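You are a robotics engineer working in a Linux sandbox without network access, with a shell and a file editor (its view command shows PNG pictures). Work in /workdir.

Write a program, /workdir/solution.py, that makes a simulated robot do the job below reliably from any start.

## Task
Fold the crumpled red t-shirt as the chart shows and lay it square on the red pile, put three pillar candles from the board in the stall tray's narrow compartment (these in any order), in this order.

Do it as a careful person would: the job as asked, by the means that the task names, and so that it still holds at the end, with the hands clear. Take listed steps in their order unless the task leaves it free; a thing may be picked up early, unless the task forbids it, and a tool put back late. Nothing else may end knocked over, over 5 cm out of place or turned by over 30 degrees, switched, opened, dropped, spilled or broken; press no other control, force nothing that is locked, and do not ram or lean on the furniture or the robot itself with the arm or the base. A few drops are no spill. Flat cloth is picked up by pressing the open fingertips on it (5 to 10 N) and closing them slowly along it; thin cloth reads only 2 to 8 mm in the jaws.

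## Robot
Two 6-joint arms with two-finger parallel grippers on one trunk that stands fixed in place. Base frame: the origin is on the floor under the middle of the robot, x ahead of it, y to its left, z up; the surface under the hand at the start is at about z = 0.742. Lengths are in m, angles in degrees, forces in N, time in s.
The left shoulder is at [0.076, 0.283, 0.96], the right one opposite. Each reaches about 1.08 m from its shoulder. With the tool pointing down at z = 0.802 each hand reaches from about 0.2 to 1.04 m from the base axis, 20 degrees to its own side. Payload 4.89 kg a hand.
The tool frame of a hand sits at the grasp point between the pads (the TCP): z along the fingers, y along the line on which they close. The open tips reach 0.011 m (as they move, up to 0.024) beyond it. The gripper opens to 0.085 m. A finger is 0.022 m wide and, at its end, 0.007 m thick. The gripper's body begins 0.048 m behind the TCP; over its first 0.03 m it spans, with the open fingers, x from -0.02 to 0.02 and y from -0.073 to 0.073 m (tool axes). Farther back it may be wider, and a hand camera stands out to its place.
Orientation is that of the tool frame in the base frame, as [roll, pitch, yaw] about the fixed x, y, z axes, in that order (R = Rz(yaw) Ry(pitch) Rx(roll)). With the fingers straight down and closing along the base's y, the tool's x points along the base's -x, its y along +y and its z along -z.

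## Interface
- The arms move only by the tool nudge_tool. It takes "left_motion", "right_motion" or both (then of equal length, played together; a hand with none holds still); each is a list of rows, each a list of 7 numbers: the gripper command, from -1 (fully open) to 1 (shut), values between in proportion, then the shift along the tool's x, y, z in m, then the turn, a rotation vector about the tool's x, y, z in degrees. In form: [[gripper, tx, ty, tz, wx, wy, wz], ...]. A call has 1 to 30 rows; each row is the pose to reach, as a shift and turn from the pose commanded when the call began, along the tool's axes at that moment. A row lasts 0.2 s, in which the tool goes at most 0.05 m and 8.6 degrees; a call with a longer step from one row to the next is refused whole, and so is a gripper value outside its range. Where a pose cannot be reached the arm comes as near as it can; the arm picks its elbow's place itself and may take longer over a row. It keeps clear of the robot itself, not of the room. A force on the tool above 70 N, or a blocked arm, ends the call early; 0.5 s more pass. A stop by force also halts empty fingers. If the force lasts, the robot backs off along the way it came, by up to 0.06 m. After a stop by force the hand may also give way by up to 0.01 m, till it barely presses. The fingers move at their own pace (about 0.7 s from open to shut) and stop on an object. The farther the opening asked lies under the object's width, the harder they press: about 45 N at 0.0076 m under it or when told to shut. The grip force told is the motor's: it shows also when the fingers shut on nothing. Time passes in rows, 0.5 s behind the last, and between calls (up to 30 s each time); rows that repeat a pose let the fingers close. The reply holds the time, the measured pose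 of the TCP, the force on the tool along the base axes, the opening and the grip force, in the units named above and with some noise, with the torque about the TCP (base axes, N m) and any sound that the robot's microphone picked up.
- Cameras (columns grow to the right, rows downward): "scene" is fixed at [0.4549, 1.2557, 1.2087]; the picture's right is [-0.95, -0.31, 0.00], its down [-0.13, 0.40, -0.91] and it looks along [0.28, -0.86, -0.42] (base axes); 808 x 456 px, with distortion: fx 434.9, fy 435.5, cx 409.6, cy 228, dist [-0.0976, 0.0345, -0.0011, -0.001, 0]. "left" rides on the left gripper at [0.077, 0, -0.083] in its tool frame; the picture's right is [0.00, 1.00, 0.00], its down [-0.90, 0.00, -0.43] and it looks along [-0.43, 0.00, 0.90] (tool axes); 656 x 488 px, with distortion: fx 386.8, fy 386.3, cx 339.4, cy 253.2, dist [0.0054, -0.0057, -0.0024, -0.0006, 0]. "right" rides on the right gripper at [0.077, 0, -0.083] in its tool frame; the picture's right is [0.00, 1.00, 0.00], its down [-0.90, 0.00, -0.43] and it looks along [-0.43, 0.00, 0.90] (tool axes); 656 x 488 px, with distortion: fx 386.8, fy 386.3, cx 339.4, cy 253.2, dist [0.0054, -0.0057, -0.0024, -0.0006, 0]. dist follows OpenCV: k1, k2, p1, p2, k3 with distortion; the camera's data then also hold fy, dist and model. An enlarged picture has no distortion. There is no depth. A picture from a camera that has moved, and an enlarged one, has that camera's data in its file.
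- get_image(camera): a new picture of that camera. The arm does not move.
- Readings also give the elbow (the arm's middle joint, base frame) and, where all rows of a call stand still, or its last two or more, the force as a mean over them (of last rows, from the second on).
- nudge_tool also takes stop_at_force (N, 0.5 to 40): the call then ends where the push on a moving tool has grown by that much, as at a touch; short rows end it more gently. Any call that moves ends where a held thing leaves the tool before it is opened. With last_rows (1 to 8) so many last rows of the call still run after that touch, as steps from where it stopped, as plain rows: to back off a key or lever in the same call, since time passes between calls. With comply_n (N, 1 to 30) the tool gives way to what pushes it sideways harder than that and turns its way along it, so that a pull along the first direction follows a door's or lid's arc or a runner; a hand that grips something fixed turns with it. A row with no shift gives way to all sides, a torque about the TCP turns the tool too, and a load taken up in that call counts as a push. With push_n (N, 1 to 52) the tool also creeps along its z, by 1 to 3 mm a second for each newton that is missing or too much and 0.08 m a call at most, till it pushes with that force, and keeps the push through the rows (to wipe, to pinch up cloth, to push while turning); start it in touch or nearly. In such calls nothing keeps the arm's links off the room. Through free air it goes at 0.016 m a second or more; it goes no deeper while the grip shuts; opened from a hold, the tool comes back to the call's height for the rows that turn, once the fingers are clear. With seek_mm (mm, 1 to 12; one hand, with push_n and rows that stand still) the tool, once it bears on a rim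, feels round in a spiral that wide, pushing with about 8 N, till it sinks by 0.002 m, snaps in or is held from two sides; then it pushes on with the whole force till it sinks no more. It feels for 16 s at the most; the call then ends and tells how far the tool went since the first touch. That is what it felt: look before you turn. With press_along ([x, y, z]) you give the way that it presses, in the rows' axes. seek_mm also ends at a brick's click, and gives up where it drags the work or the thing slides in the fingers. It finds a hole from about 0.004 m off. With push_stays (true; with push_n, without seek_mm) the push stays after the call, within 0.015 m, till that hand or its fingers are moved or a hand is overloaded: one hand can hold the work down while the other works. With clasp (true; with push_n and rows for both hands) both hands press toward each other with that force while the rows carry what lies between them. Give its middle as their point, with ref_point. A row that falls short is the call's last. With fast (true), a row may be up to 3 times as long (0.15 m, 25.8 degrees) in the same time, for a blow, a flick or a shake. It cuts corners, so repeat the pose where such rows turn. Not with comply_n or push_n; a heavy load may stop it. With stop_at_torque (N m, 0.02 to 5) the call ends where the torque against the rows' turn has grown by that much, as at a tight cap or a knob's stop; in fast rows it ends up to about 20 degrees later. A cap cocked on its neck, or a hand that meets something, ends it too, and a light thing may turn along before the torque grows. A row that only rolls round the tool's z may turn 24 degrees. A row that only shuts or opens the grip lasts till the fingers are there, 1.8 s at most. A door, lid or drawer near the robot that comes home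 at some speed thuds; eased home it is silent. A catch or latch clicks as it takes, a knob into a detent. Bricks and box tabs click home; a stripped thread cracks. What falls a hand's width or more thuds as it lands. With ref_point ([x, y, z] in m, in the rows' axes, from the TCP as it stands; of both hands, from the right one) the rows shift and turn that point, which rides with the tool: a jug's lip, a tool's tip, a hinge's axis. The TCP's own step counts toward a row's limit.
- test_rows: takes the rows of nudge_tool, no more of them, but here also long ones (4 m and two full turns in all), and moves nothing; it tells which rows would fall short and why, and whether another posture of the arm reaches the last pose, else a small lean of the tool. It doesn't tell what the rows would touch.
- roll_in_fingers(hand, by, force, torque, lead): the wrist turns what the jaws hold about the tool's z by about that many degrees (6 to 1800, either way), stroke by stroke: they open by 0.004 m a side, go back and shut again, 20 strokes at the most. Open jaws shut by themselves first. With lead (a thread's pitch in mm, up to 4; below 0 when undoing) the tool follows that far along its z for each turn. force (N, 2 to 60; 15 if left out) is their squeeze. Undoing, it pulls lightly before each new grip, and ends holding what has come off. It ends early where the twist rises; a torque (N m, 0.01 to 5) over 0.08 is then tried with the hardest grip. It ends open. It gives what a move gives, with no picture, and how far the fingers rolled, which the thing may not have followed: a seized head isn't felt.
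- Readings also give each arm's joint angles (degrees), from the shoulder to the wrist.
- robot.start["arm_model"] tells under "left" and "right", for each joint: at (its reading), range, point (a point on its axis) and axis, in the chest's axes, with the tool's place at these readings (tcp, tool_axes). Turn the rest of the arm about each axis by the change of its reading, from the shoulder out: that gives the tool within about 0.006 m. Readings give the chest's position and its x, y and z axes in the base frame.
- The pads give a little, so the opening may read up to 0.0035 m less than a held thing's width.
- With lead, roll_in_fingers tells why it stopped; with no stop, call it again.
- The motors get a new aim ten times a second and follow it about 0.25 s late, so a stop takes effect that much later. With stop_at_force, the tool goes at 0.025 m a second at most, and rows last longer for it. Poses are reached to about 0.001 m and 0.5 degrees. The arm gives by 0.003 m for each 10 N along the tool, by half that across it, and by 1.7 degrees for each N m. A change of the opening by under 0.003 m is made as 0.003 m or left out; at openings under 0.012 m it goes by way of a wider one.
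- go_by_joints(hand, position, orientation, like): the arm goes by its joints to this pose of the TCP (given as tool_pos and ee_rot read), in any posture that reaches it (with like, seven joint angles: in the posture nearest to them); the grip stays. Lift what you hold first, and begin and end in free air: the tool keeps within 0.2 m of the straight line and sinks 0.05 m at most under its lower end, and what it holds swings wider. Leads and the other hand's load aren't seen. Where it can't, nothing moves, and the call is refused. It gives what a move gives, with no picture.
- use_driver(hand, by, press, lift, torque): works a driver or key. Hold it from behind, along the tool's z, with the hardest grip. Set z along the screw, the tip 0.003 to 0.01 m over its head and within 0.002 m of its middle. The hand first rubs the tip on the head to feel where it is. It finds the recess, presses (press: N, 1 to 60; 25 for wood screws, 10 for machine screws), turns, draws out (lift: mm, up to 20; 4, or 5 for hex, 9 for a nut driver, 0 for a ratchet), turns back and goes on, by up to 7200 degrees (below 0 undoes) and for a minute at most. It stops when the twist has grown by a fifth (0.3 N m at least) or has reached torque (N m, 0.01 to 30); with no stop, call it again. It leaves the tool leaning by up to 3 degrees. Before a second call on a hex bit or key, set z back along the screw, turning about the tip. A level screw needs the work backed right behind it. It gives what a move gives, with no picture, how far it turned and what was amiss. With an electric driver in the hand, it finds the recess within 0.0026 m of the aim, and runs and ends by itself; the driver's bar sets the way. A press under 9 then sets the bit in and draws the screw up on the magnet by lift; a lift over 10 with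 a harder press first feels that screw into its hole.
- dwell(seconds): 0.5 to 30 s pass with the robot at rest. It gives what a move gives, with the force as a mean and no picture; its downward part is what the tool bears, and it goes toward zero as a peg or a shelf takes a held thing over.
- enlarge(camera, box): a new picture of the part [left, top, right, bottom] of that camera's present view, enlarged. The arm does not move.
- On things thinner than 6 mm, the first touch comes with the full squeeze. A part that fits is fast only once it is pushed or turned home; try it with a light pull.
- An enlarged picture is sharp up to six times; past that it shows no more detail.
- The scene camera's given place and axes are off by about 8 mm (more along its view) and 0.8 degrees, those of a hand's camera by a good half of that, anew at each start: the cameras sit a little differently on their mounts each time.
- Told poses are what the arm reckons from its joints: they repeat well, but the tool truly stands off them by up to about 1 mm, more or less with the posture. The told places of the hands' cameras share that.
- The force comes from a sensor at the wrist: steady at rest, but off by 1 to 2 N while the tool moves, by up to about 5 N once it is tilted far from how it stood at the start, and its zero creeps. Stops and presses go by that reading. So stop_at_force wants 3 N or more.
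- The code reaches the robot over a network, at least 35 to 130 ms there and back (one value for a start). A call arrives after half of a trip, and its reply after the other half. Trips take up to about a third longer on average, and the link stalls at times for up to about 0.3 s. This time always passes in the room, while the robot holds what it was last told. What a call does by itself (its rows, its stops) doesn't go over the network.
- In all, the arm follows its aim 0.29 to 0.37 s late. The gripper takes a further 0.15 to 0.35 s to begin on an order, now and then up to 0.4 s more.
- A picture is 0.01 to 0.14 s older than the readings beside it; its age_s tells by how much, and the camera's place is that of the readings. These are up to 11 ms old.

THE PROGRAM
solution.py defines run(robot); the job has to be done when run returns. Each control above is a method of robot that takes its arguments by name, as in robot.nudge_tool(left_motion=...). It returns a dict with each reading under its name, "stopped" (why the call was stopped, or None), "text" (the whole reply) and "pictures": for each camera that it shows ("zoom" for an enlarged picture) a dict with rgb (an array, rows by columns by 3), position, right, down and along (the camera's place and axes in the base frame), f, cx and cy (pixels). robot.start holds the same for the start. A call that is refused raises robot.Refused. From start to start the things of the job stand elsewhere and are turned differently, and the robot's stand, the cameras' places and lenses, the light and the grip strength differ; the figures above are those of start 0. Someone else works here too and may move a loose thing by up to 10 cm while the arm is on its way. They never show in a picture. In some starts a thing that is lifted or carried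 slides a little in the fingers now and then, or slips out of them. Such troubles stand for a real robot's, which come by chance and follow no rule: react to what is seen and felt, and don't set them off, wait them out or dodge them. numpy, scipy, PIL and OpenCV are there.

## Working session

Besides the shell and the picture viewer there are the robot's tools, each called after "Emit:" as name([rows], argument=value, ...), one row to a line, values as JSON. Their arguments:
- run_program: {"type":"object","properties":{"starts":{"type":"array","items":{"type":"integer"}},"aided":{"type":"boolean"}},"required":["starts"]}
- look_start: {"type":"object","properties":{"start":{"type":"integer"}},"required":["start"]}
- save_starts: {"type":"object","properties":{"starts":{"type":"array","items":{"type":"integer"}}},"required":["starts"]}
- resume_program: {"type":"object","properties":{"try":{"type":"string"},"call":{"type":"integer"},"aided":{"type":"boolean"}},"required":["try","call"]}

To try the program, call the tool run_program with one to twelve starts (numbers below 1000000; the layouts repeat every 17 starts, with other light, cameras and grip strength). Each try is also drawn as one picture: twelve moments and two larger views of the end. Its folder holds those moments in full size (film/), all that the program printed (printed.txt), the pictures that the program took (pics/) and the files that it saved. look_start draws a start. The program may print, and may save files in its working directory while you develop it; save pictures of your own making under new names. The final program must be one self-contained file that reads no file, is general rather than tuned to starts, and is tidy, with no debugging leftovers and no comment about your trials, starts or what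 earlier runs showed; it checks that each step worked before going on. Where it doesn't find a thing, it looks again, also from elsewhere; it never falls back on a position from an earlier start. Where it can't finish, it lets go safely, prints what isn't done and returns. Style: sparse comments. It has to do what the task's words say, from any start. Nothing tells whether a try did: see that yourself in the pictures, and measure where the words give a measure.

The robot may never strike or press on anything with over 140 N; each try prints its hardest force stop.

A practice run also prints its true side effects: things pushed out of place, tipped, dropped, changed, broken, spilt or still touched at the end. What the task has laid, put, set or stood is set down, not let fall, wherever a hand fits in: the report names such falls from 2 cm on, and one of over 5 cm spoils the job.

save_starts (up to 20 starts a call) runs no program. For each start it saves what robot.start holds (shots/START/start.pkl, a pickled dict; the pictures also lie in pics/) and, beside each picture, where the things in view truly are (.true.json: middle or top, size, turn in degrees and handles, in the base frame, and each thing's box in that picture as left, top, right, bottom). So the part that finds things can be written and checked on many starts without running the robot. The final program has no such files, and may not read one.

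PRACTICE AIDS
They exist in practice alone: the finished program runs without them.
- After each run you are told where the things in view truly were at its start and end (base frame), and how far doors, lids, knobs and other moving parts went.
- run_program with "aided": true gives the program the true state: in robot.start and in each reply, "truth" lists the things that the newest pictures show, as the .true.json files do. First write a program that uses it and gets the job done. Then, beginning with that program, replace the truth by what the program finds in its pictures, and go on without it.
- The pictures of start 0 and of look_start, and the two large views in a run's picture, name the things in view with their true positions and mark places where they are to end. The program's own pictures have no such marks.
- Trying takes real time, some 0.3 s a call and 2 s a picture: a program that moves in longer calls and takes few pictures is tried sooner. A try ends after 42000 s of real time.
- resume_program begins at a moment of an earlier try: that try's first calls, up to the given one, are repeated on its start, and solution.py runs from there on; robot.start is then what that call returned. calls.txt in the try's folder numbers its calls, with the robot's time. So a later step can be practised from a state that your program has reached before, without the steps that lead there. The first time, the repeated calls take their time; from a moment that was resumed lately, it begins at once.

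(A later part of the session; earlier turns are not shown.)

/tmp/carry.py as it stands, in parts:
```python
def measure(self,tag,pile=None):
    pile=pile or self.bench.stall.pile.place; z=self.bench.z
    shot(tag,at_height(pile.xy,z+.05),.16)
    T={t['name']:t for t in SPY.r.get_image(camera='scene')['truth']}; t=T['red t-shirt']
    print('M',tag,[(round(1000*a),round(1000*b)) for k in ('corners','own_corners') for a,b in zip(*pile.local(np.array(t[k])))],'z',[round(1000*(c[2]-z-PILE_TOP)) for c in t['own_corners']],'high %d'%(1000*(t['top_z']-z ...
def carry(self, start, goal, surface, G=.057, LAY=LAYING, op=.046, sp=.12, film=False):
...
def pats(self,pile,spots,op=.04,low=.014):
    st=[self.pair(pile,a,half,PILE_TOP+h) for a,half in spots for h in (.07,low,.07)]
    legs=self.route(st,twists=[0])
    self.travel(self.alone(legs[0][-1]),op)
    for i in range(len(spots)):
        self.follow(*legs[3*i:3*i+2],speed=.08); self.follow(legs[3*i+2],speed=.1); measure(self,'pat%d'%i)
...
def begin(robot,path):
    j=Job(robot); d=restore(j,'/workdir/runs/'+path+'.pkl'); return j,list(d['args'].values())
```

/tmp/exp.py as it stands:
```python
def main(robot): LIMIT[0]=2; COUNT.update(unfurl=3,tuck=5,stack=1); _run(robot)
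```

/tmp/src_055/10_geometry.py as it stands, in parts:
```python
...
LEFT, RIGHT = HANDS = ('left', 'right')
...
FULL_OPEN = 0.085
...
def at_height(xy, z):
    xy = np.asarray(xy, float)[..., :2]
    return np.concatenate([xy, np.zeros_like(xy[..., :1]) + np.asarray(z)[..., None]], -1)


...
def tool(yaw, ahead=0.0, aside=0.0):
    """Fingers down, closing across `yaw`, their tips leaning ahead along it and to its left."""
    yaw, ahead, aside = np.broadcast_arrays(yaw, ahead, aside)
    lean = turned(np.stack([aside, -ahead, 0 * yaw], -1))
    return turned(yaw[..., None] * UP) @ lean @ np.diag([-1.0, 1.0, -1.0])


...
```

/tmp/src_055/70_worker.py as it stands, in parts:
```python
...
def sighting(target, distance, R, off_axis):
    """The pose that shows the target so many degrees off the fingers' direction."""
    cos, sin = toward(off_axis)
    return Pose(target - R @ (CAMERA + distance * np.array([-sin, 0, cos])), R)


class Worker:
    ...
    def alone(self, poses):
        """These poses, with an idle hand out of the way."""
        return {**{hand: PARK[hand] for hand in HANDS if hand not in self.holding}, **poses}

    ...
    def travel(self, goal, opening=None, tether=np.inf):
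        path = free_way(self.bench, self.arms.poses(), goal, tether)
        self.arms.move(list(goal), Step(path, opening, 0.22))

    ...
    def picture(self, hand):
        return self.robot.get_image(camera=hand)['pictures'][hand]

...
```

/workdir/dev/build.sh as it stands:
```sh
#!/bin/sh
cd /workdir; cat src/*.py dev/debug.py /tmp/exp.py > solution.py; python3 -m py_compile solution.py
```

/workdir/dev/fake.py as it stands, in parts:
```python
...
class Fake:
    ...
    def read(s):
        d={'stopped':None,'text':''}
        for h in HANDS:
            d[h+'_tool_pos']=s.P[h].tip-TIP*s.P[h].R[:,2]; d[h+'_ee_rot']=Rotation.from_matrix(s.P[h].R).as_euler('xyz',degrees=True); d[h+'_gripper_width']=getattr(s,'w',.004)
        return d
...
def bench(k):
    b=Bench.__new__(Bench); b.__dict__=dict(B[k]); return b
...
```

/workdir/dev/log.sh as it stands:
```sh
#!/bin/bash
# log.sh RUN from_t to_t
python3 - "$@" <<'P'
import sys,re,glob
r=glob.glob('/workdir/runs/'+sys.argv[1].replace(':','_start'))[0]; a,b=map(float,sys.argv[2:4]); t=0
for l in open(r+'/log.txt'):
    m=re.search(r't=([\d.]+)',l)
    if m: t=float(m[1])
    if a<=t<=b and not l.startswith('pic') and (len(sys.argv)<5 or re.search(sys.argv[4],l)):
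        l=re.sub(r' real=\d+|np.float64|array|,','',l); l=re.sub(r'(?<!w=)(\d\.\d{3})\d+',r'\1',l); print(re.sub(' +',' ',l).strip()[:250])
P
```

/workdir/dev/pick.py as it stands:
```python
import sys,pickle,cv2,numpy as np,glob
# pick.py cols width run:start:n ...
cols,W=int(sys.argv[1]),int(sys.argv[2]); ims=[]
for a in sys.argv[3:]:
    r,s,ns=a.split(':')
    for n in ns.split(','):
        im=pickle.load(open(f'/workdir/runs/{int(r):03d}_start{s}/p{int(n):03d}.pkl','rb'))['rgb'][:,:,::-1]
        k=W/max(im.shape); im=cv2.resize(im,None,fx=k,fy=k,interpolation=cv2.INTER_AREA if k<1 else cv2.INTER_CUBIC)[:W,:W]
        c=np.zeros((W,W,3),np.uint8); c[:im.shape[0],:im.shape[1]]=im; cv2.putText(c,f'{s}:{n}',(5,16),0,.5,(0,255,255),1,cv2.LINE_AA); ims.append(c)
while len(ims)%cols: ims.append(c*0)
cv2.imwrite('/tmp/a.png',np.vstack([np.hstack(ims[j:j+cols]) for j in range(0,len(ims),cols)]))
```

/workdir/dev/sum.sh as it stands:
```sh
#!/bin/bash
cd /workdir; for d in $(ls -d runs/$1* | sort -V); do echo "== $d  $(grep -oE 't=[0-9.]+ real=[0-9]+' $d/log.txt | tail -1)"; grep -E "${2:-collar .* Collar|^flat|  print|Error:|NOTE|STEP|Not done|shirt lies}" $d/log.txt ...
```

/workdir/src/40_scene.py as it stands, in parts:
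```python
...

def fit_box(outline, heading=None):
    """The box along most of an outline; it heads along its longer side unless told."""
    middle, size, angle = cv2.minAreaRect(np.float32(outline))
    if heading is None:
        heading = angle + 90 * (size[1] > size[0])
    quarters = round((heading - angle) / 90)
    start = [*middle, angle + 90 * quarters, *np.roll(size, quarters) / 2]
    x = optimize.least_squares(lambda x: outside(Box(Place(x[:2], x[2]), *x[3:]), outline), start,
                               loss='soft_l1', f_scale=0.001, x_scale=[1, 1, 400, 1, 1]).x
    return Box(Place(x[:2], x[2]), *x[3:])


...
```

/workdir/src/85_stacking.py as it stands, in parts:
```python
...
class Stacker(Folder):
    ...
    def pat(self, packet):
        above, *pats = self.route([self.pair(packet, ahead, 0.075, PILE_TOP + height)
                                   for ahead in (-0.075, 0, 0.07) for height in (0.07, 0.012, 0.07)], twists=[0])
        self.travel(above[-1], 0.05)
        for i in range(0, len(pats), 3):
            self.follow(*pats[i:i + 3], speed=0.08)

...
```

Emit:
run_program(starts=[153,161,154,158], aided=true)

```text
start 153: the program ran to its end; ended at 292 s after 92 calls; force stops 0; side effects: none; picture: runs/062_start153/film.png
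truly, at the start (base frame, m): red t-shirt middle [0.846, -0.015, 0.763], its own corners (two of the hem, then the upper outer ends) [[0.81, -0.088, 0.742], [0.754, 0.076, 0.742], [0.88, 0.046, 0.742], [0.856, -0.037, 0.742]], the middle of its top edge [0.882, 0.048, 0.742], 19% lying open; pillar candle middle [0.541, 0.056, 0.783], turned -43.0 degrees; stall tray's narrow compartment top [0.689, 0.737, 0.743], turned -102.0 degrees; pillar candle middle [0.59, 0.109, 0.783], turned -43.0 degrees; pillar candle middle [0.639, 0.161, 0.783], turned -43.0 degrees; plastic tray middle [0.825, -0.025, 0.755], turned -98.0 degrees; board middle [0.583, 0.101, 0.741], turned -43.0 degrees
truly, at the end (base frame, m): red t-shirt middle [0.724, 0.334, 0.754], its own corners (two of the hem, then the upper outer ends) [[0.613, 0.43, 0.738], [0.653, 0.442, 0.787], [0.732, 0.308, 0.755], [0.798, 0.1, 0.738]], the middle of its top edge [0.783, 0.327, 0.739], 32% lying open; pillar candle middle [0.541, 0.056, 0.783], turned -43.0 degrees; stall tray's narrow compartment top [0.689, 0.737, 0.743], turned -102.0 degrees; pillar candle middle [0.59, 0.109, 0.783], turned -43.0 degrees; pillar candle middle [0.639, 0.161, 0.783], turned -43.0 degrees

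start 161: the program ran to its end; ended at 298 s after 96 calls; force stops 0; side effects: none; picture: runs/062_start161/film.png
truly, at the start (base frame, m): red t-shirt middle [0.823, 0.08, 0.771], its own corners (two of the hem, then the upper outer ends) [[0.794, 0.004, 0.75], [0.724, 0.162, 0.75], [0.852, 0.143, 0.75], [0.835, 0.059, 0.75]], the middle of its top edge [0.854, 0.145, 0.75], 19% lying open; pillar candle middle [0.576, 0.126, 0.791], turned -56.0 degrees; stall tray's narrow compartment top [0.473, 0.814, 0.751], turned -98.0 degrees; pillar candle middle [0.456, 0.046, 0.791], turned -56.0 degrees; pillar candle middle [0.516, 0.086, 0.791], turned -56.0 degrees; board middle [0.508, 0.081, 0.749], turned -56.0 degrees; plastic tray middle [0.803, 0.068, 0.763], turned -93.0 degrees; folded red t-shirt middle [0.647, 0.791, 0.782], turned -97.0 degrees
truly, at the end (base frame, m): red t-shirt middle [0.541, 0.536, 0.751], its own corners (two of the hem, then the upper outer ends) [[0.609, 0.481, 0.75], [0.546, 0.238, 0.767], [0.793, 0.513, 0.747], [0.39, 0.745, 0.681]], the middle of its top edge [0.606, 0.693, 0.786], 62% lying open; pillar candle middle [0.576, 0.126, 0.791], turned -56.0 degrees; stall tray's narrow compartment top [0.473, 0.814, 0.751], turned -98.0 degrees; pillar candle middle [0.456, 0.046, 0.791], turned -56.0 degrees; pillar candle middle [0.516, 0.086, 0.791], turned -56.0 degrees

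start 154: the program ran to its end; ended at 470 s after 190 calls; force stops 0; side effects: none; picture: runs/062_start154/film.png
truly, at the start (base frame, m): red t-shirt middle [0.905, -0.288, 0.768], its own corners (two of the hem, then the upper outer ends) [[0.886, -0.367, 0.747], [0.795, -0.22, 0.747], [0.925, -0.222, 0.747], [0.92, -0.308, 0.747]], the middle of its top edge [0.926, -0.219, 0.747], 19% lying open; pillar candle middle [0.529, -0.227, 0.788], turned 27.0 degrees; stall tray's narrow compartment top [0.476, 0.395, 0.748], turned -85.0 degrees; pillar candle middle [0.562, -0.291, 0.788], turned 27.0 degrees; pillar candle middle [0.595, -0.355, 0.788], turned 27.0 degrees; board middle [0.566, -0.3, 0.746], turned 27.0 degrees
truly, at the end (base frame, m): red t-shirt middle [0.642, 0.408, 0.801], its own corners (two of the hem, then the upper outer ends) [[0.761, 0.482, 0.798], [0.77, 0.356, 0.796], [0.675, 0.439, 0.794], [0.695, 0.369, 0.81]], the middle of its top edge [0.748, 0.412, 0.798], 28% lying open; pillar candle middle [0.469, 0.469, 0.785], turned 95.0 degrees; stall tray's narrow compartment top [0.476, 0.396, 0.748], turned -86.0 degrees; pillar candle middle [0.476, 0.395, 0.785], turned 4.0 degrees; pillar candle middle [0.482, 0.323, 0.785], turned 117.0 degrees; folded red t-shirt middle [0.65, 0.408, 0.779], turned -85.0 degrees; folded red t-shirt middle [0.66, 0.413, 0.758], turned -87.0 degrees; stall tray middle [0.619, 0.406, 0.753], turned -86.0 degrees

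start 158: the program ran to its end; ended at 236 s after 82 calls; force stops 0; side effects: none; picture: runs/062_start158/film.png
truly, at the start (base frame, m): red t-shirt middle [0.721, -0.372, 0.774], its own corners (two of the hem, then the upper outer ends) [[0.654, -0.418, 0.753], [0.685, -0.248, 0.753], [0.78, -0.336, 0.753], [0.719, -0.396, 0.752]], the middle of its top edge [0.783, -0.335, 0.753], 19% lying open; pillar candle middle [0.501, -0.076, 0.794], turned 95.0 degrees; stall tray's narrow compartment top [0.993, 0.524, 0.753], turned -141.0 degrees; pillar candle middle [0.573, -0.07, 0.794], turned 95.0 degrees; pillar candle middle [0.429, -0.083, 0.794], turned 95.0 degrees; plastic tray middle [0.697, -0.37, 0.765], turned -127.0 degrees; board middle [0.511, -0.075, 0.752], turned 95.0 degrees
truly, at the end (base frame, m): red t-shirt middle [0.688, 0.002, 0.755], its own corners (two of the hem, then the upper outer ends) [[0.486, 0.169, 0.672], [0.729, 0.158, 0.749], [0.818, -0.213, 0.751], [0.809, 0.162, 0.756]], the middle of its top edge [0.841, -0.094, 0.749], 48% lying open; pillar candle middle [0.501, -0.076, 0.794], turned 95.0 degrees; stall tray's narrow compartment top [0.993, 0.524, 0.753], turned -141.0 degrees; pillar candle middle [0.573, -0.07, 0.794], turned 95.0 degrees; pillar candle middle [0.429, -0.083, 0.794], turned 95.0 degrees; tealight leaflet middle [0.553, -0.827, 1.26], turned -133.0 degrees
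```

```bash
cd /workdir; W=150 dev/sum.sh 062 'STEP|NOTE|expected collar|^packet|Error:' | sed 's/np.float64//g; s/Place(xy=array//g; s/heading=//'; ASP=1 python3 dev/sheet.py 062 9 213 ortho
```

```text
== runs/062_start153  t=291.6 real=2371
STEP unfurl call 21 t=51.0
NOTE the arms found no way ['place_shirt', 'fold_sides', 'spread', 'traced', 'unfurl', 'take_far_end', 'route', 'best_route', 'best_route'] t=83.0
STEP unfurl call 39 t=119.5
STEP draw call 51 t=165.7 left Place(xy=([0.874, 0.337]), (-10.108))
  expected collar 30.0 None None
STEP unfurl call 60 t=194.3
NOTE the cloth would not be pinched ['place_shirt', 'fold_sides', 'spread', 'traced', 'unfurl', 'take_far_end', 'pinch'] t=255.1
STEP unfurl call 92 t=291.6
RuntimeError: enough unfurl
== runs/062_start154  t=469.6 real=2859
STEP unfurl call 21 t=46.0
STEP draw call 35 t=92.3 right Place(xy=([0.836, 0.012]), (-9.464))
  expected collar -10.7 [-0.002  0.011] 0
STEP lay_out call 43 t=116.8 Place(xy=([0.878, 0.039]), (1.241))
  expected collar -9.6 [-0.012  0.001] 5
STEP tuck call 55 t=152.9 Place(xy=([0.869, 0.042]), (4.416)) -1 False
STEP tuck call 66 t=181.5 Place(xy=([0.877, 0.011]), (3.696)) 1 False
STEP tuck call 77 t=211.2 Place(xy=([0.879, 0.029]), (3.991)) -1 True
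STEP tuck call 88 t=247.6 Place(xy=([ 0.882, -0.006]), (2.375)) 1 False
STEP stack call 99 t=278.3 Place(xy=([0.884, 0.019]), (2.703)) Place(xy=([0.719, 0.017]), heading=(2.354))
STEP slide_tray call 101 t=282.4 Place(xy=([0.577, 0.274]), (1.217))
STEP carry call 110 t=297.9 Place(xy=([0.647, 0.008]), (2.703)) Place(xy=([0.607, 0.277]), heading=(1.325)) 0.047
STEP square_up call 119 t=331.8
packet [-0.019 -0.001] -0.7 ext [ 0.136 -0.111  0.121 -0.103]
packet true [(-124, 89), (-120, -89), (88, -97), (109, 118), (115, 68), (116, -58), (23, 30), (34, -42)] high 54
STEP drag call 125 t=347.6 Place(xy=([0.589, 0.276]), (0.593)) Place(xy=([0.607, 0.277]), heading=(1.249))
packet [-0.007 -0.001] -0.3 ext [ 0.126 -0.117  0.119 -0.104]
packet true [(-117, 91), (-114, -90), (95, -98), (109, 117), (116, 69), (117, -58), (27, 30), (43, -41)] high 57
STEP slide_tray call 132 t=361.0 Place(xy=([0.62 , 0.408]), (4.860))
STEP stock_candles call 141 t=377.4
== runs/062_start158  t=236.3 real=2025
STEP unfurl call 21 t=41.7
STEP draw call 33 t=80.3 right Place(xy=([0.902, 0.074]), (-27.137))
  expected collar -8.9 [-0.047  0.007] 5
STEP lay_out call 41 t=104.2 Place(xy=([ 0.914, -0.125]), (-51.672))
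  expected collar 12.1 None None
STEP unfurl call 53 t=141.4
STEP draw call 66 t=184.7 left Place(xy=([0.88, 0.01]), (-4.380))
  expected collar -5.6 [-0.021 -0.105] -5
STEP lay_out call 74 t=207.9 Place(xy=([ 0.914, -0.125]), (-51.672))
NOTE the arms found no free way ['place_shirt', 'fold_sides', 'spread', 'traced', 'lay_out', 'pinch', 'travel', 'free_way'] t=207.9
STEP lay_out call 78 t=222.3 Place(xy=([ 0.914, -0.125]), (-51.672))
NOTE the arms found no free way ['place_shirt', 'fold_sides', 'spread', 'traced', 'lay_out', 'pinch', 'travel', 'free_way'] t=222.3
STEP lay_out call 82 t=236.3 Place(xy=([ 0.914, -0.125]), (-51.672))
NOTE the arms found no free way ['place_shirt', 'fold_sides', 'spread', 'traced', 'lay_out', 'pinch', 'travel', 'free_way'] t=236.3
RuntimeError: too many setbacks
== runs/062_start161  t=297.7 real=2653
STEP unfurl call 21 t=47.7
STEP draw call 35 t=88.9 left Place(xy=([0.71 , 0.432]), (-14.388))
  expected collar -6.5 [-0.016  0.01 ] -5
STEP lay_out call 43 t=114.4 Place(xy=([0.873, 0.377]), (-9.878))
  expected collar -9.8 [ 0.002 -0.004] -2
STEP unfurl call 55 t=154.8
STEP draw call 67 t=198.3 left Place(xy=([0.71 , 0.432]), (-14.388))
  expected collar 38.0 None None
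STEP unfurl call 75 t=226.4
STEP draw call 88 t=272.1 left Place(xy=([0.71 , 0.432]), (-14.388))
  expected collar 33.3 None None
STEP unfurl call 96 t=297.7
RuntimeError: enough unfurl
```

View /tmp/a.png

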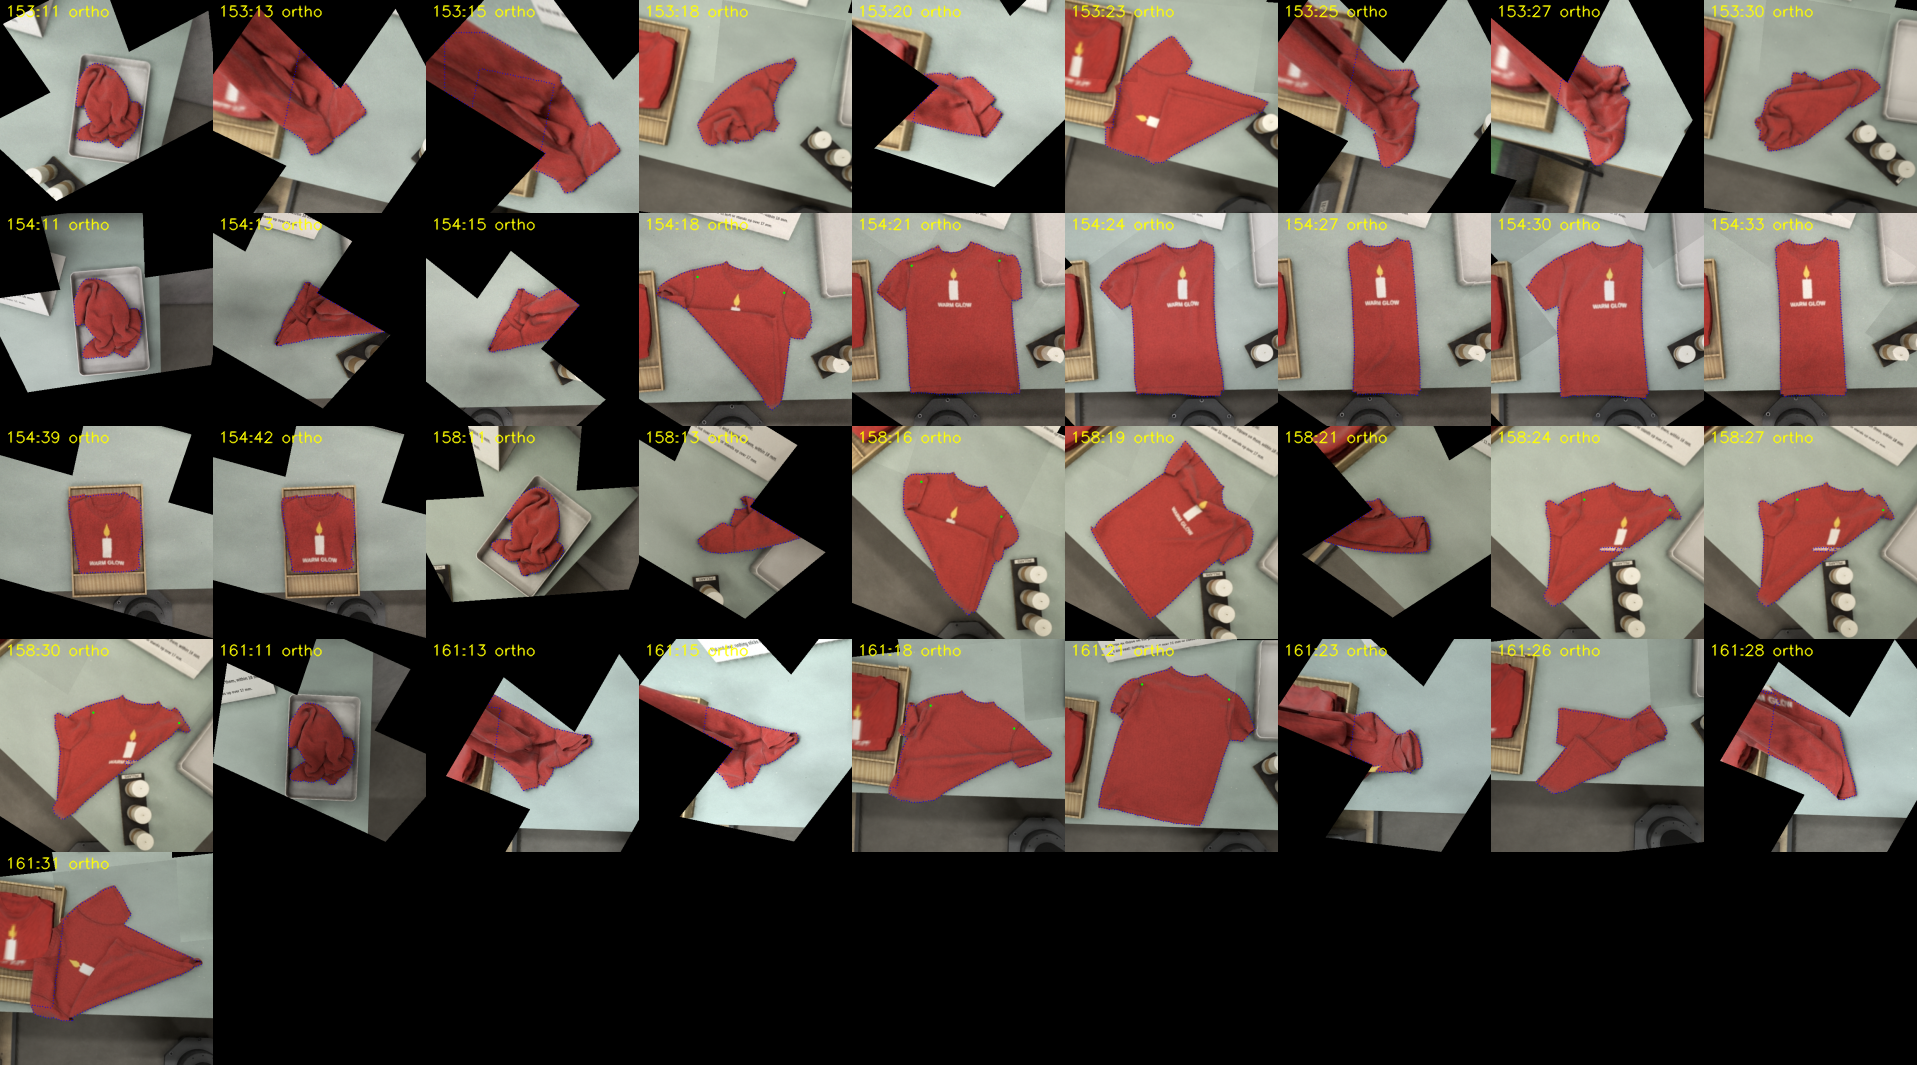

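```bash
cd /workdir && grep -E "^flat|print|^film" runs/062_start154/log.txt | cut -c1-200; dev/log.sh 062:154 297 350 | cut -c1-200; python3 dev/pick.py 4 480 062:154:37,38,41,27
```

```text
flat (array([0.869, 0.042]), 4) () [] q80 0.003 max 0.006 off [0.003 0.003] -2.1 ext [ 0.001 -0.479  0.247 -0.203] [1, 1]
  print [-0.149  0.01 ] -2.2 844
flat (array([0.877, 0.011]), 4) [-1] [] q80 0.004 max 0.014 off [0.005 0.008] 0.2 ext [-0.002 -0.487  0.26  -0.103] [1, 1]
  print [-0.155  0.006] -2.9 923
flat (array([0.879, 0.03 ]), 4) [-1, 1] [] q80 0.003 max 0.016 off [ 0.004 -0.011] 0.5 ext [-0.002 -0.493  0.117 -0.101] [0, 1]
  print [-0.159  0.005] 0.2 970
flat (array([0.879, 0.029]), 4) [-1, 1] [1] q80 0.003 max 0.016 off [ 0.004 -0.012] 0.6 ext [-0.002 -0.493  0.118 -0.1  ] [0, 1]
  print [-0.159  0.006] 0.2 970
flat (array([ 0.882, -0.006]), 2) [-1] [] q80 0.006 max 0.020 off [0.    0.001] -0.8 ext [-0.004 -0.494  0.264 -0.101] [1, 1]
  print [-0.164  0.007] -2.3 968
flat (array([0.884, 0.019]), 3) [-1, 1] [] q80 0.005 max 0.021 off [ 0.003 -0.004] 0.7 ext [-0.004 -0.494  0.105 -0.102] [1, 1]
  print [-0.165  0.006] -0.3 915
film 38 packet
film 41 packet
[see_stall/overlook/travel] t=297.9 l: p=[0.628 0.259 1.203] F=[0.3 -0.3 0.3] w=0.0851 r: p=[0.369 -0.480 1.174] F=[-0.4 0.0 -0.7] w=0.0851
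STEP carry call 110 t=297.9 Place(xy=([0.647 0.008]) heading=(2.703)) Place(xy=([0.607 0.277]) heading=(1.325)) 0.047
route l: yaw -87 leans [0 0 0 0 0 0 0 0 10 20 20 20 10] r: yaw -267 leans [20 20 20 20 22 28 22 22 28 36 45 45 36]
[carry/pinch/travel] t=306.4 l: p=[0.643 0.065 0.835] F=[0.3 -0.6 0.9] w=0.0465 r: p=[0.648 -0.056 0.833] F=[0.5 0.0 0.4] w=0.0465
[carry/pinch/follow] t=307.6 l: p=[0.644 0.065 0.772] F=[1.2 0.3 1.0] w=0.0465 r: p=[0.650 -0.057 0.776] F=[0.2 0.1 0.6] w=0.0465
[stack/carry/pinch] t=309.0 l: p=[0.644 0.065 0.769] F=[0.68 0.4 1.09] w=0.0465 r: p=[0.650 -0.055 0.770] F=[0.62 0.01 0.92] w=0.0465
[stack/carry/pinch] t=312.2 l: p=[0.644 0.064 0.770] F=[0.28 -0.44 5.79] w=0.0066 r: p=[0.650 -0.054 0.771] F=[0.77 -0.8 6.03] w=0.0049
[stack/carry/follow] t=315.4 l: p=[0.644 0.066 1.113] F=[-0.1 -0.7 0.0] w=0.0066 r: p=[0.650 -0.056 1.112] F=[0.2 0.0 0.0] w=0.0049
[stack/carry/follow] t=318.5 l: p=[0.746 0.337 1.112] F=[0.2 -0.3 0.3] w=0.0066 r: p=[0.739 0.215 1.110] F=[0.2 -0.2 -0.5] w=0.0046
[stack/carry/follow] t=325.3 l: p=[0.575 0.332 0.926] F=[0.4 0.6 0.3] w=0.0066 r: p=[0.573 0.211 0.925] F=[-0.1 -0.6 -0.5] w=0.0046
[stack/carry/follow] t=329.1 l: p=[0.488 0.330 0.83] F=[0.4 0.5 0.9] w=0.0066 r: p=[0.484 0.210 0.824] F=[-0.1 0.1 0.2] w=0.0046
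[stack/carry/release] t=331.8 l: p=[0.461 0.33 0.942] F=[0.6 0.5 0.3] w=0.0196 r: p=[0.456 0.208 0.938] F=[-0.2 0.1 -1.3] w=0.0203
STEP square_up call 119 t=331.8
route l: yaw -89 leans [0 0 0 0 0 0 0 0 0] r: yaw -269 leans [0 0 0 0 0 0 0 0 0]
[square_up/pat/travel] t=333.8 l: p=[0.531 0.35 0.882] F=[0.5 -0.1 0.4] w=0.0497 r: p=[0.534 0.200 0.882] F=[0.0 -0.1 -0.1] w=0.0504
[square_up/pat/follow] t=337.2 l: p=[0.604 0.352 0.882] F=[0.2 0.2 0.3] w=0.0497 r: p=[0.609 0.201 0.884] F=[0.5 -0.3 -0.8] w=0.0504
[square_up/pat/follow] t=340.6 l: p=[0.675 0.352 0.882] F=[0.3 0.1 0.6] w=0.0497 r: p=[0.678 0.204 0.882] F=[-0.2 -0.2 0.2] w=0.0504
[square_up/pat/follow] t=343.0 l: p=[0.675 0.353 0.883] F=[0.8 0.0 0.1] w=0.0497 r: p=[0.679 0.203 0.883] F=[-0.1 0.1 -1.0] w=0.0504
[see_stall/overlook/travel] t=347.6 l: p=[0.628 0.265 1.203] F=[0.1 -0.5 0.1] w=0.0851 r: p=[0.368 -0.479 1.172] F=[0.4 0.1 -0.6] w=0.0851
film 38 packet
packet [-0.019 -0.001] -0.7 ext [ 0.136 -0.111 0.121 -0.103]
packet true [(-124 89) (-120 -89) (88 -97) (109 118) (115 68) (116 -58) (23 30) (34 -42)] high 54
collar 29.8 None
STEP drag call 125 t=347.6 Place(xy=([0.589 0.276]) heading=(0.593)) Place(xy=([0.607 0.277]) heading=(1.249))
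route l: yaw 1 leans [0 0 0 0]
```

View /tmp/a.png

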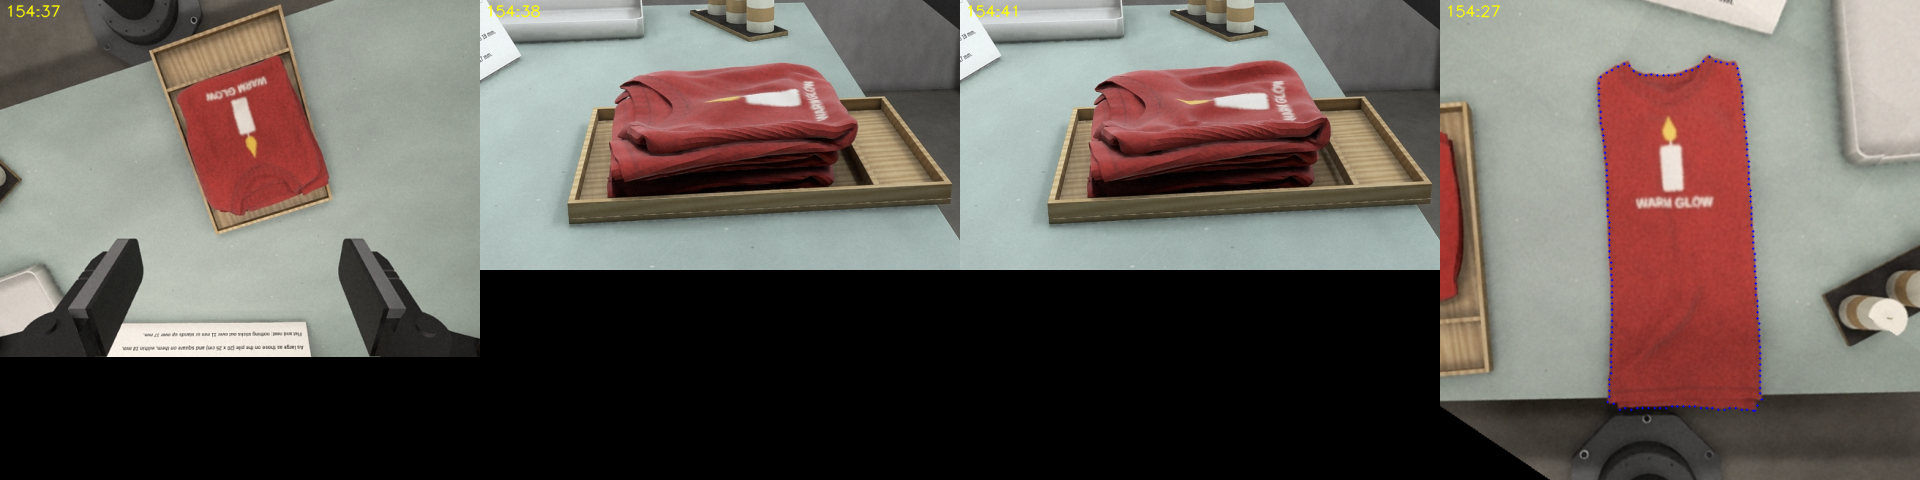

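```bash
cd /workdir && python3 dev/pick.py 2 900 062:154:38,33; ls runs/062_start154/film | head -20; cat dev/pick.py
```

```text
00_0s.png
01_26s.png
02_53s.png
03_79s.png
04_108s.png
05_134s.png
06_173s.png
07_211s.png
08_270s.png
09_343s.png
10_389s.png
11_470s.png
import sys,pickle,cv2,numpy as np,glob
# pick.py cols width run:start:n ...
cols,W=int(sys.argv[1]),int(sys.argv[2]); ims=[]
for a in sys.argv[3:]:
    r,s,ns=a.split(':')
    for n in ns.split(','):
        im=pickle.load(open(f'/workdir/runs/{int(r):03d}_start{s}/p{int(n):03d}.pkl','rb'))['rgb'][:,:,::-1]
        k=W/max(im.shape); im=cv2.resize(im,None,fx=k,fy=k,interpolation=cv2.INTER_AREA if k<1 else cv2.INTER_CUBIC)[:W,:W]
        c=np.zeros((W,W,3),np.uint8); c[:im.shape[0],:im.shape[1]]=im; cv2.putText(c,f'{s}:{n}',(5,16),0,.5,(0,255,255),1,cv2.LINE_AA); ims.append(c)
while len(ims)%cols: ims.append(c*0)
cv2.imwrite('/tmp/a.png',np.vstack([np.hstack(ims[j:j+cols]) for j in range(0,len(ims),cols)]))
```

View /tmp/a.png

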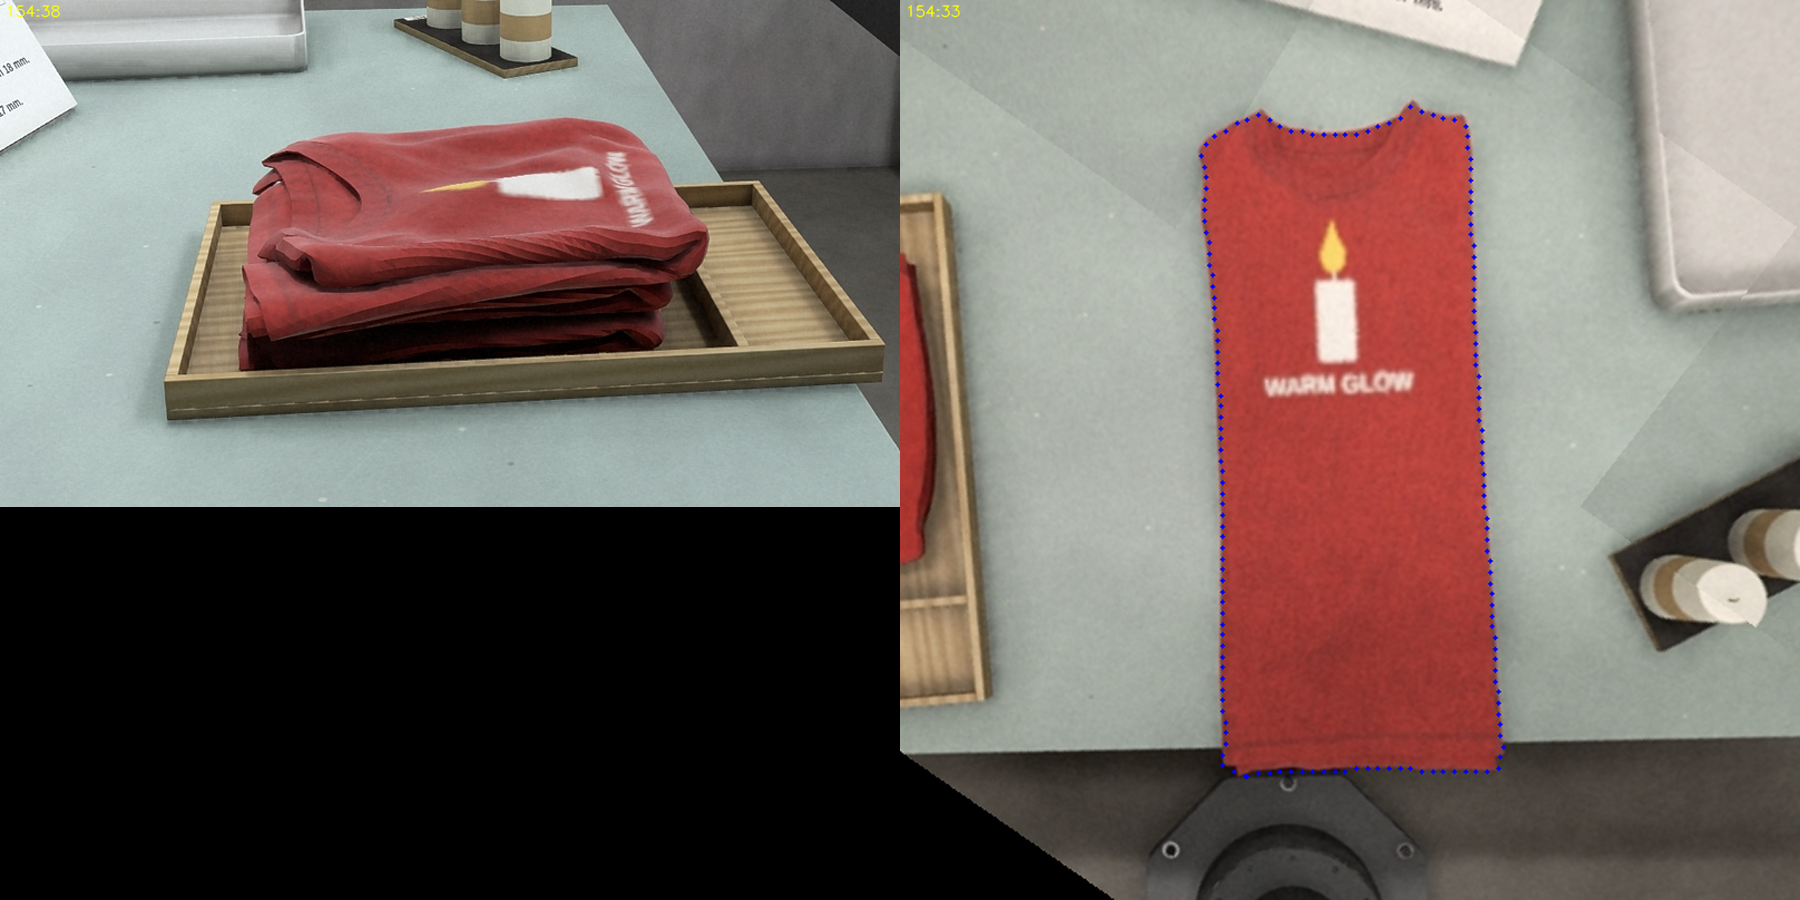

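```bash
cd /workdir && cat >> /tmp/carry.py <<'EOF'
def side_view(j,hand,xyz,yaw,lean=68,d=.3,tag='side'):
    j.travel(j.alone({hand:sighting(np.array(xyz),d,tool(yaw,lean),8)}),FULL_OPEN); j.picture(hand)
def side_views(j,pile):
    p=at_height(pile.xy,j.bench.z+.06)
    for hand,turn in ((RIGHT,70),):
        try: side_view(j,hand,p,pile.heading+turn)
        except Setback as e: print('no side view',e)
EOF
cat /tmp/carry.py > /tmp/exp.py; cat >> /tmp/exp.py <<'EOF'
def main(robot):
    j,a=begin(robot,'062_start154/state110')
    measure(j,'strip',a[0])
    carry(j,*a,sp=.05,film=True); measure(j,'laid'); side_views(j,a[1])
    j.pat(a[1]); measure(j,'pat'); side_views(j,a[1])
EOF
dev/build.sh; grep -n "" runs/062_start154/calls.txt | sed -n 108,113p | cut -c1-150
```

```text
108:108 294.5 s nudge_tool
109:109 297.9 s nudge_tool
110:110 298.0 s get_image
111:111 306.4 s nudge_tool
112:112 307.6 s nudge_tool
113:113 309.0 s nudge_tool
```

Emit:
resume_program(try="062_start154", call=110, aided=true)

```text
start 154: the program ran to its end; ended at 356 s after 37 calls; force stops 0; side effects: stall tray was pushed out of place; picture: runs/063_start154/film.png
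truly, at the start (base frame, m): red t-shirt middle [0.905, -0.288, 0.768], its own corners (two of the hem, then the upper outer ends) [[0.886, -0.367, 0.747], [0.795, -0.22, 0.747], [0.925, -0.222, 0.747], [0.92, -0.308, 0.747]], the middle of its top edge [0.926, -0.219, 0.747], 19% lying open; pillar candle middle [0.529, -0.227, 0.788], turned 27.0 degrees; stall tray's narrow compartment top [0.476, 0.395, 0.748], turned -85.0 degrees; pillar candle middle [0.562, -0.291, 0.788], turned 27.0 degrees; pillar candle middle [0.595, -0.355, 0.788], turned 27.0 degrees; board middle [0.566, -0.3, 0.746], turned 27.0 degrees
truly, at the end (base frame, m): red t-shirt middle [0.595, 0.278, 0.801], its own corners (two of the hem, then the upper outer ends) [[0.722, 0.35, 0.802], [0.722, 0.212, 0.797], [0.637, 0.305, 0.794], [0.641, 0.232, 0.807]], the middle of its top edge [0.702, 0.28, 0.806], 29% lying open; pillar candle middle [0.529, -0.227, 0.788], turned 27.0 degrees; stall tray's narrow compartment top [0.433, 0.273, 0.748], turned -88.0 degrees; pillar candle middle [0.562, -0.291, 0.788], turned 27.0 degrees; pillar candle middle [0.595, -0.355, 0.788], turned 27.0 degrees; folded red t-shirt middle [0.608, 0.278, 0.779], turned -87.0 degrees; stall tray middle [0.577, 0.278, 0.753], turned -88.0 degrees; folded red t-shirt middle [0.615, 0.281, 0.758], turned -89.0 degrees; board middle [0.566, -0.3, 0.746], turned 27.0 degrees
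```

```bash
cd /workdir && grep -E "^M|^pic|CRASH|no side" runs/063*/log.txt | cut -c1-190; python3 dev/pick.py 4 480 063:154:2,3,4,5,6,7,8,10; python3 - <<'EOF'
import cv2,numpy as np
a=cv2.imread('/tmp/a.png'); cv2.imwrite('/tmp/a.png',np.vstack([a[:270],a[480:840]]))
EOF
```

```text
M strip [(-244, 103), (-257, -94), (214, -93), (210, 95), (-243, 27), (-245, -38), (128, 56), (131, -61)] z [-56, -57, -46, -42] high -25 mid -41
M lay0 [(85, 107), (95, -68), (203, -94), (178, 99), (127, 70), (138, -43), (130, 28), (156, -42)] z [69, 55, 161, 162] high 320 mid 201
M lay1 [(86, -62), (207, -92), (182, 98), (96, 108), (137, 70), (134, -54), (132, 27), (156, -43)] z [-14, -20, 77, 79] high 237 mid 119
M lay2 [(54, 107), (39, -80), (140, -99), (129, 99), (134, 62), (133, -65), (62, 25), (90, -42)] z [-7, -11, 51, 57] high 211 mid 98
M lay3 [(-25, 92), (-26, -86), (118, -95), (119, 111), (135, 66), (131, -65), (46, 26), (63, -43)] z [0, -4, 6, 28] high 147 mid 51
M lay4 [(-87, 93), (-96, -85), (104, -97), (119, 114), (129, 70), (124, -66), (42, 27), (47, -44)] z [11, 7, 5, 21] high 71 mid 20
M laid [(-121, 89), (-119, -86), (114, -68), (110, 114), (116, 70), (114, -68), (30, 27), (32, -46)] z [13, 14, 5, 19] high 39 mid 12
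pic 8 right main/side_views/side_view {'own_corners': [[0.722, 0.35, 0.802], [0.723, 0.212, 0.803], [0.637, 0.305, 0.794], [0.64, 0.232, 0.808]], 'neck': [0.702, 0.28, 0.806], 'top_z': 0.829
M pat [(-123, 90), (-119, -87), (75, -112), (110, 114), (116, 70), (113, -68), (30, 27), (33, -46)] z [13, 8, 5, 18] high 34 mid 11
pic 10 right main/side_views/side_view {'own_corners': [[0.722, 0.35, 0.802], [0.722, 0.212, 0.797], [0.637, 0.305, 0.794], [0.641, 0.232, 0.807]], 'neck': [0.702, 0.28, 0.806], 'top_z': 0.8
```

View /tmp/a.png

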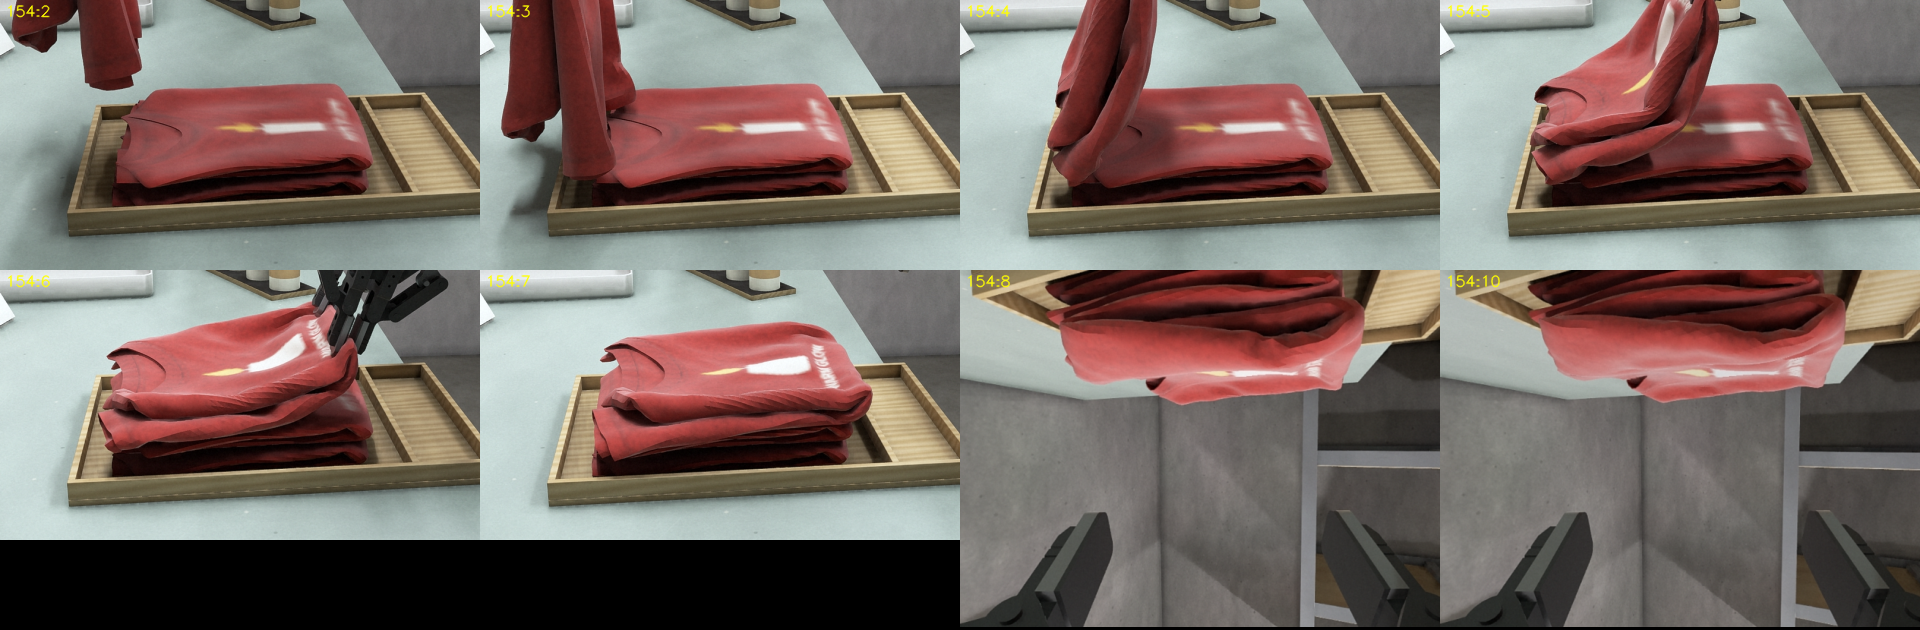

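```bash
cd /workdir && cat /tmp/carry.py > /tmp/exp.py; cat >> /tmp/exp.py <<'EOF'
def main(robot):
    j,a=begin(robot,'062_start154/state110')
    j.carry(*a); measure(j,'laid'); side_views(j,a[1])
    pats(j,a[1],[(-.09,.088)],op=.03,low=.005); side_views(j,a[1])
EOF
dev/build.sh; sed -i "s/^        k=W\/max(im.shape)/        im=im[::-1,::-1] if 'side' in pickle.load(open(f'\/workdir\/runs\/{int(r):03d}_start{s}\/p{int(n):03d}.pkl','rb'))['tag'] else im\n        k=W\/max(im.shape)/" dev/pick.py; python3 - <<'EOF'
s=open('/workdir/dev/pick.py').read()
s=s.replace("cv2.imwrite('/tmp/a.png',np.vstack([np.hstack(ims[j:j+cols]) for j in range(0,len(ims),cols)]))","a=np.vstack([np.hstack(ims[j:j+cols]) for j in range(0,len(ims),cols)]); cv2.imwrite('/tmp/a.png',a[a.any((1,2))])")
open('/workdir/dev/pick.py','w').write(s)
EOF
```

```text
(no output)
```

Emit:
resume_program(try="062_start154", call=110, aided=true)

```text
start 154: the program ran to its end; ended at 345 s after 21 calls; force stops 0; side effects: stall tray was pushed out of place; picture: runs/064_start154/film.png
truly, at the start (base frame, m): red t-shirt middle [0.905, -0.288, 0.768], its own corners (two of the hem, then the upper outer ends) [[0.886, -0.367, 0.747], [0.795, -0.22, 0.747], [0.925, -0.222, 0.747], [0.92, -0.308, 0.747]], the middle of its top edge [0.926, -0.219, 0.747], 19% lying open; pillar candle middle [0.529, -0.227, 0.788], turned 27.0 degrees; stall tray's narrow compartment top [0.476, 0.395, 0.748], turned -85.0 degrees; pillar candle middle [0.562, -0.291, 0.788], turned 27.0 degrees; pillar candle middle [0.595, -0.355, 0.788], turned 27.0 degrees; board middle [0.566, -0.3, 0.746], turned 27.0 degrees
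truly, at the end (base frame, m): red t-shirt middle [0.593, 0.279, 0.802], its own corners (two of the hem, then the upper outer ends) [[0.72, 0.367, 0.803], [0.709, 0.215, 0.809], [0.638, 0.3, 0.794], [0.641, 0.237, 0.81]], the middle of its top edge [0.7, 0.28, 0.801], 29% lying open; pillar candle middle [0.529, -0.227, 0.788], turned 27.0 degrees; stall tray's narrow compartment top [0.433, 0.273, 0.748], turned -88.0 degrees; pillar candle middle [0.562, -0.291, 0.788], turned 27.0 degrees; pillar candle middle [0.595, -0.355, 0.788], turned 27.0 degrees; folded red t-shirt middle [0.608, 0.278, 0.779], turned -87.0 degrees; stall tray middle [0.577, 0.278, 0.753], turned -88.0 degrees; folded red t-shirt middle [0.615, 0.281, 0.758], turned -89.0 degrees; board middle [0.566, -0.3, 0.746], turned 27.0 degrees
```

```bash
cd /workdir; grep -E "^M|^pic|CRASH|no side" runs/064*/log.txt | cut -c1-190; python3 dev/pick.py 4 480 064:154:1,2,3,4
```

```text
M laid [(-117, 93), (-121, -86), (89, -95), (107, 127), (115, 87), (100, -65), (31, 22), (33, -41)] z [14, 19, 5, 21] high 41 mid 12
pic 2 right main/side_views/side_view {'own_corners': [[0.72, 0.367, 0.803], [0.709, 0.214, 0.808], [0.638, 0.3, 0.794], [0.641, 0.237, 0.81]], 'neck': [0.702, 0.28, 0.801], 'top_z': 0.831}
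M pat0 [(-126, 91), (-122, -87), (83, -100), (107, 127), (115, 87), (100, -64), (31, 22), (33, -41)] z [14, 20, 5, 21] high 41 mid 12
pic 4 right main/side_views/side_view {'own_corners': [[0.72, 0.367, 0.803], [0.709, 0.215, 0.809], [0.638, 0.3, 0.794], [0.641, 0.237, 0.81]], 'neck': [0.7, 0.28, 0.801], 'top_z': 0.831}
```

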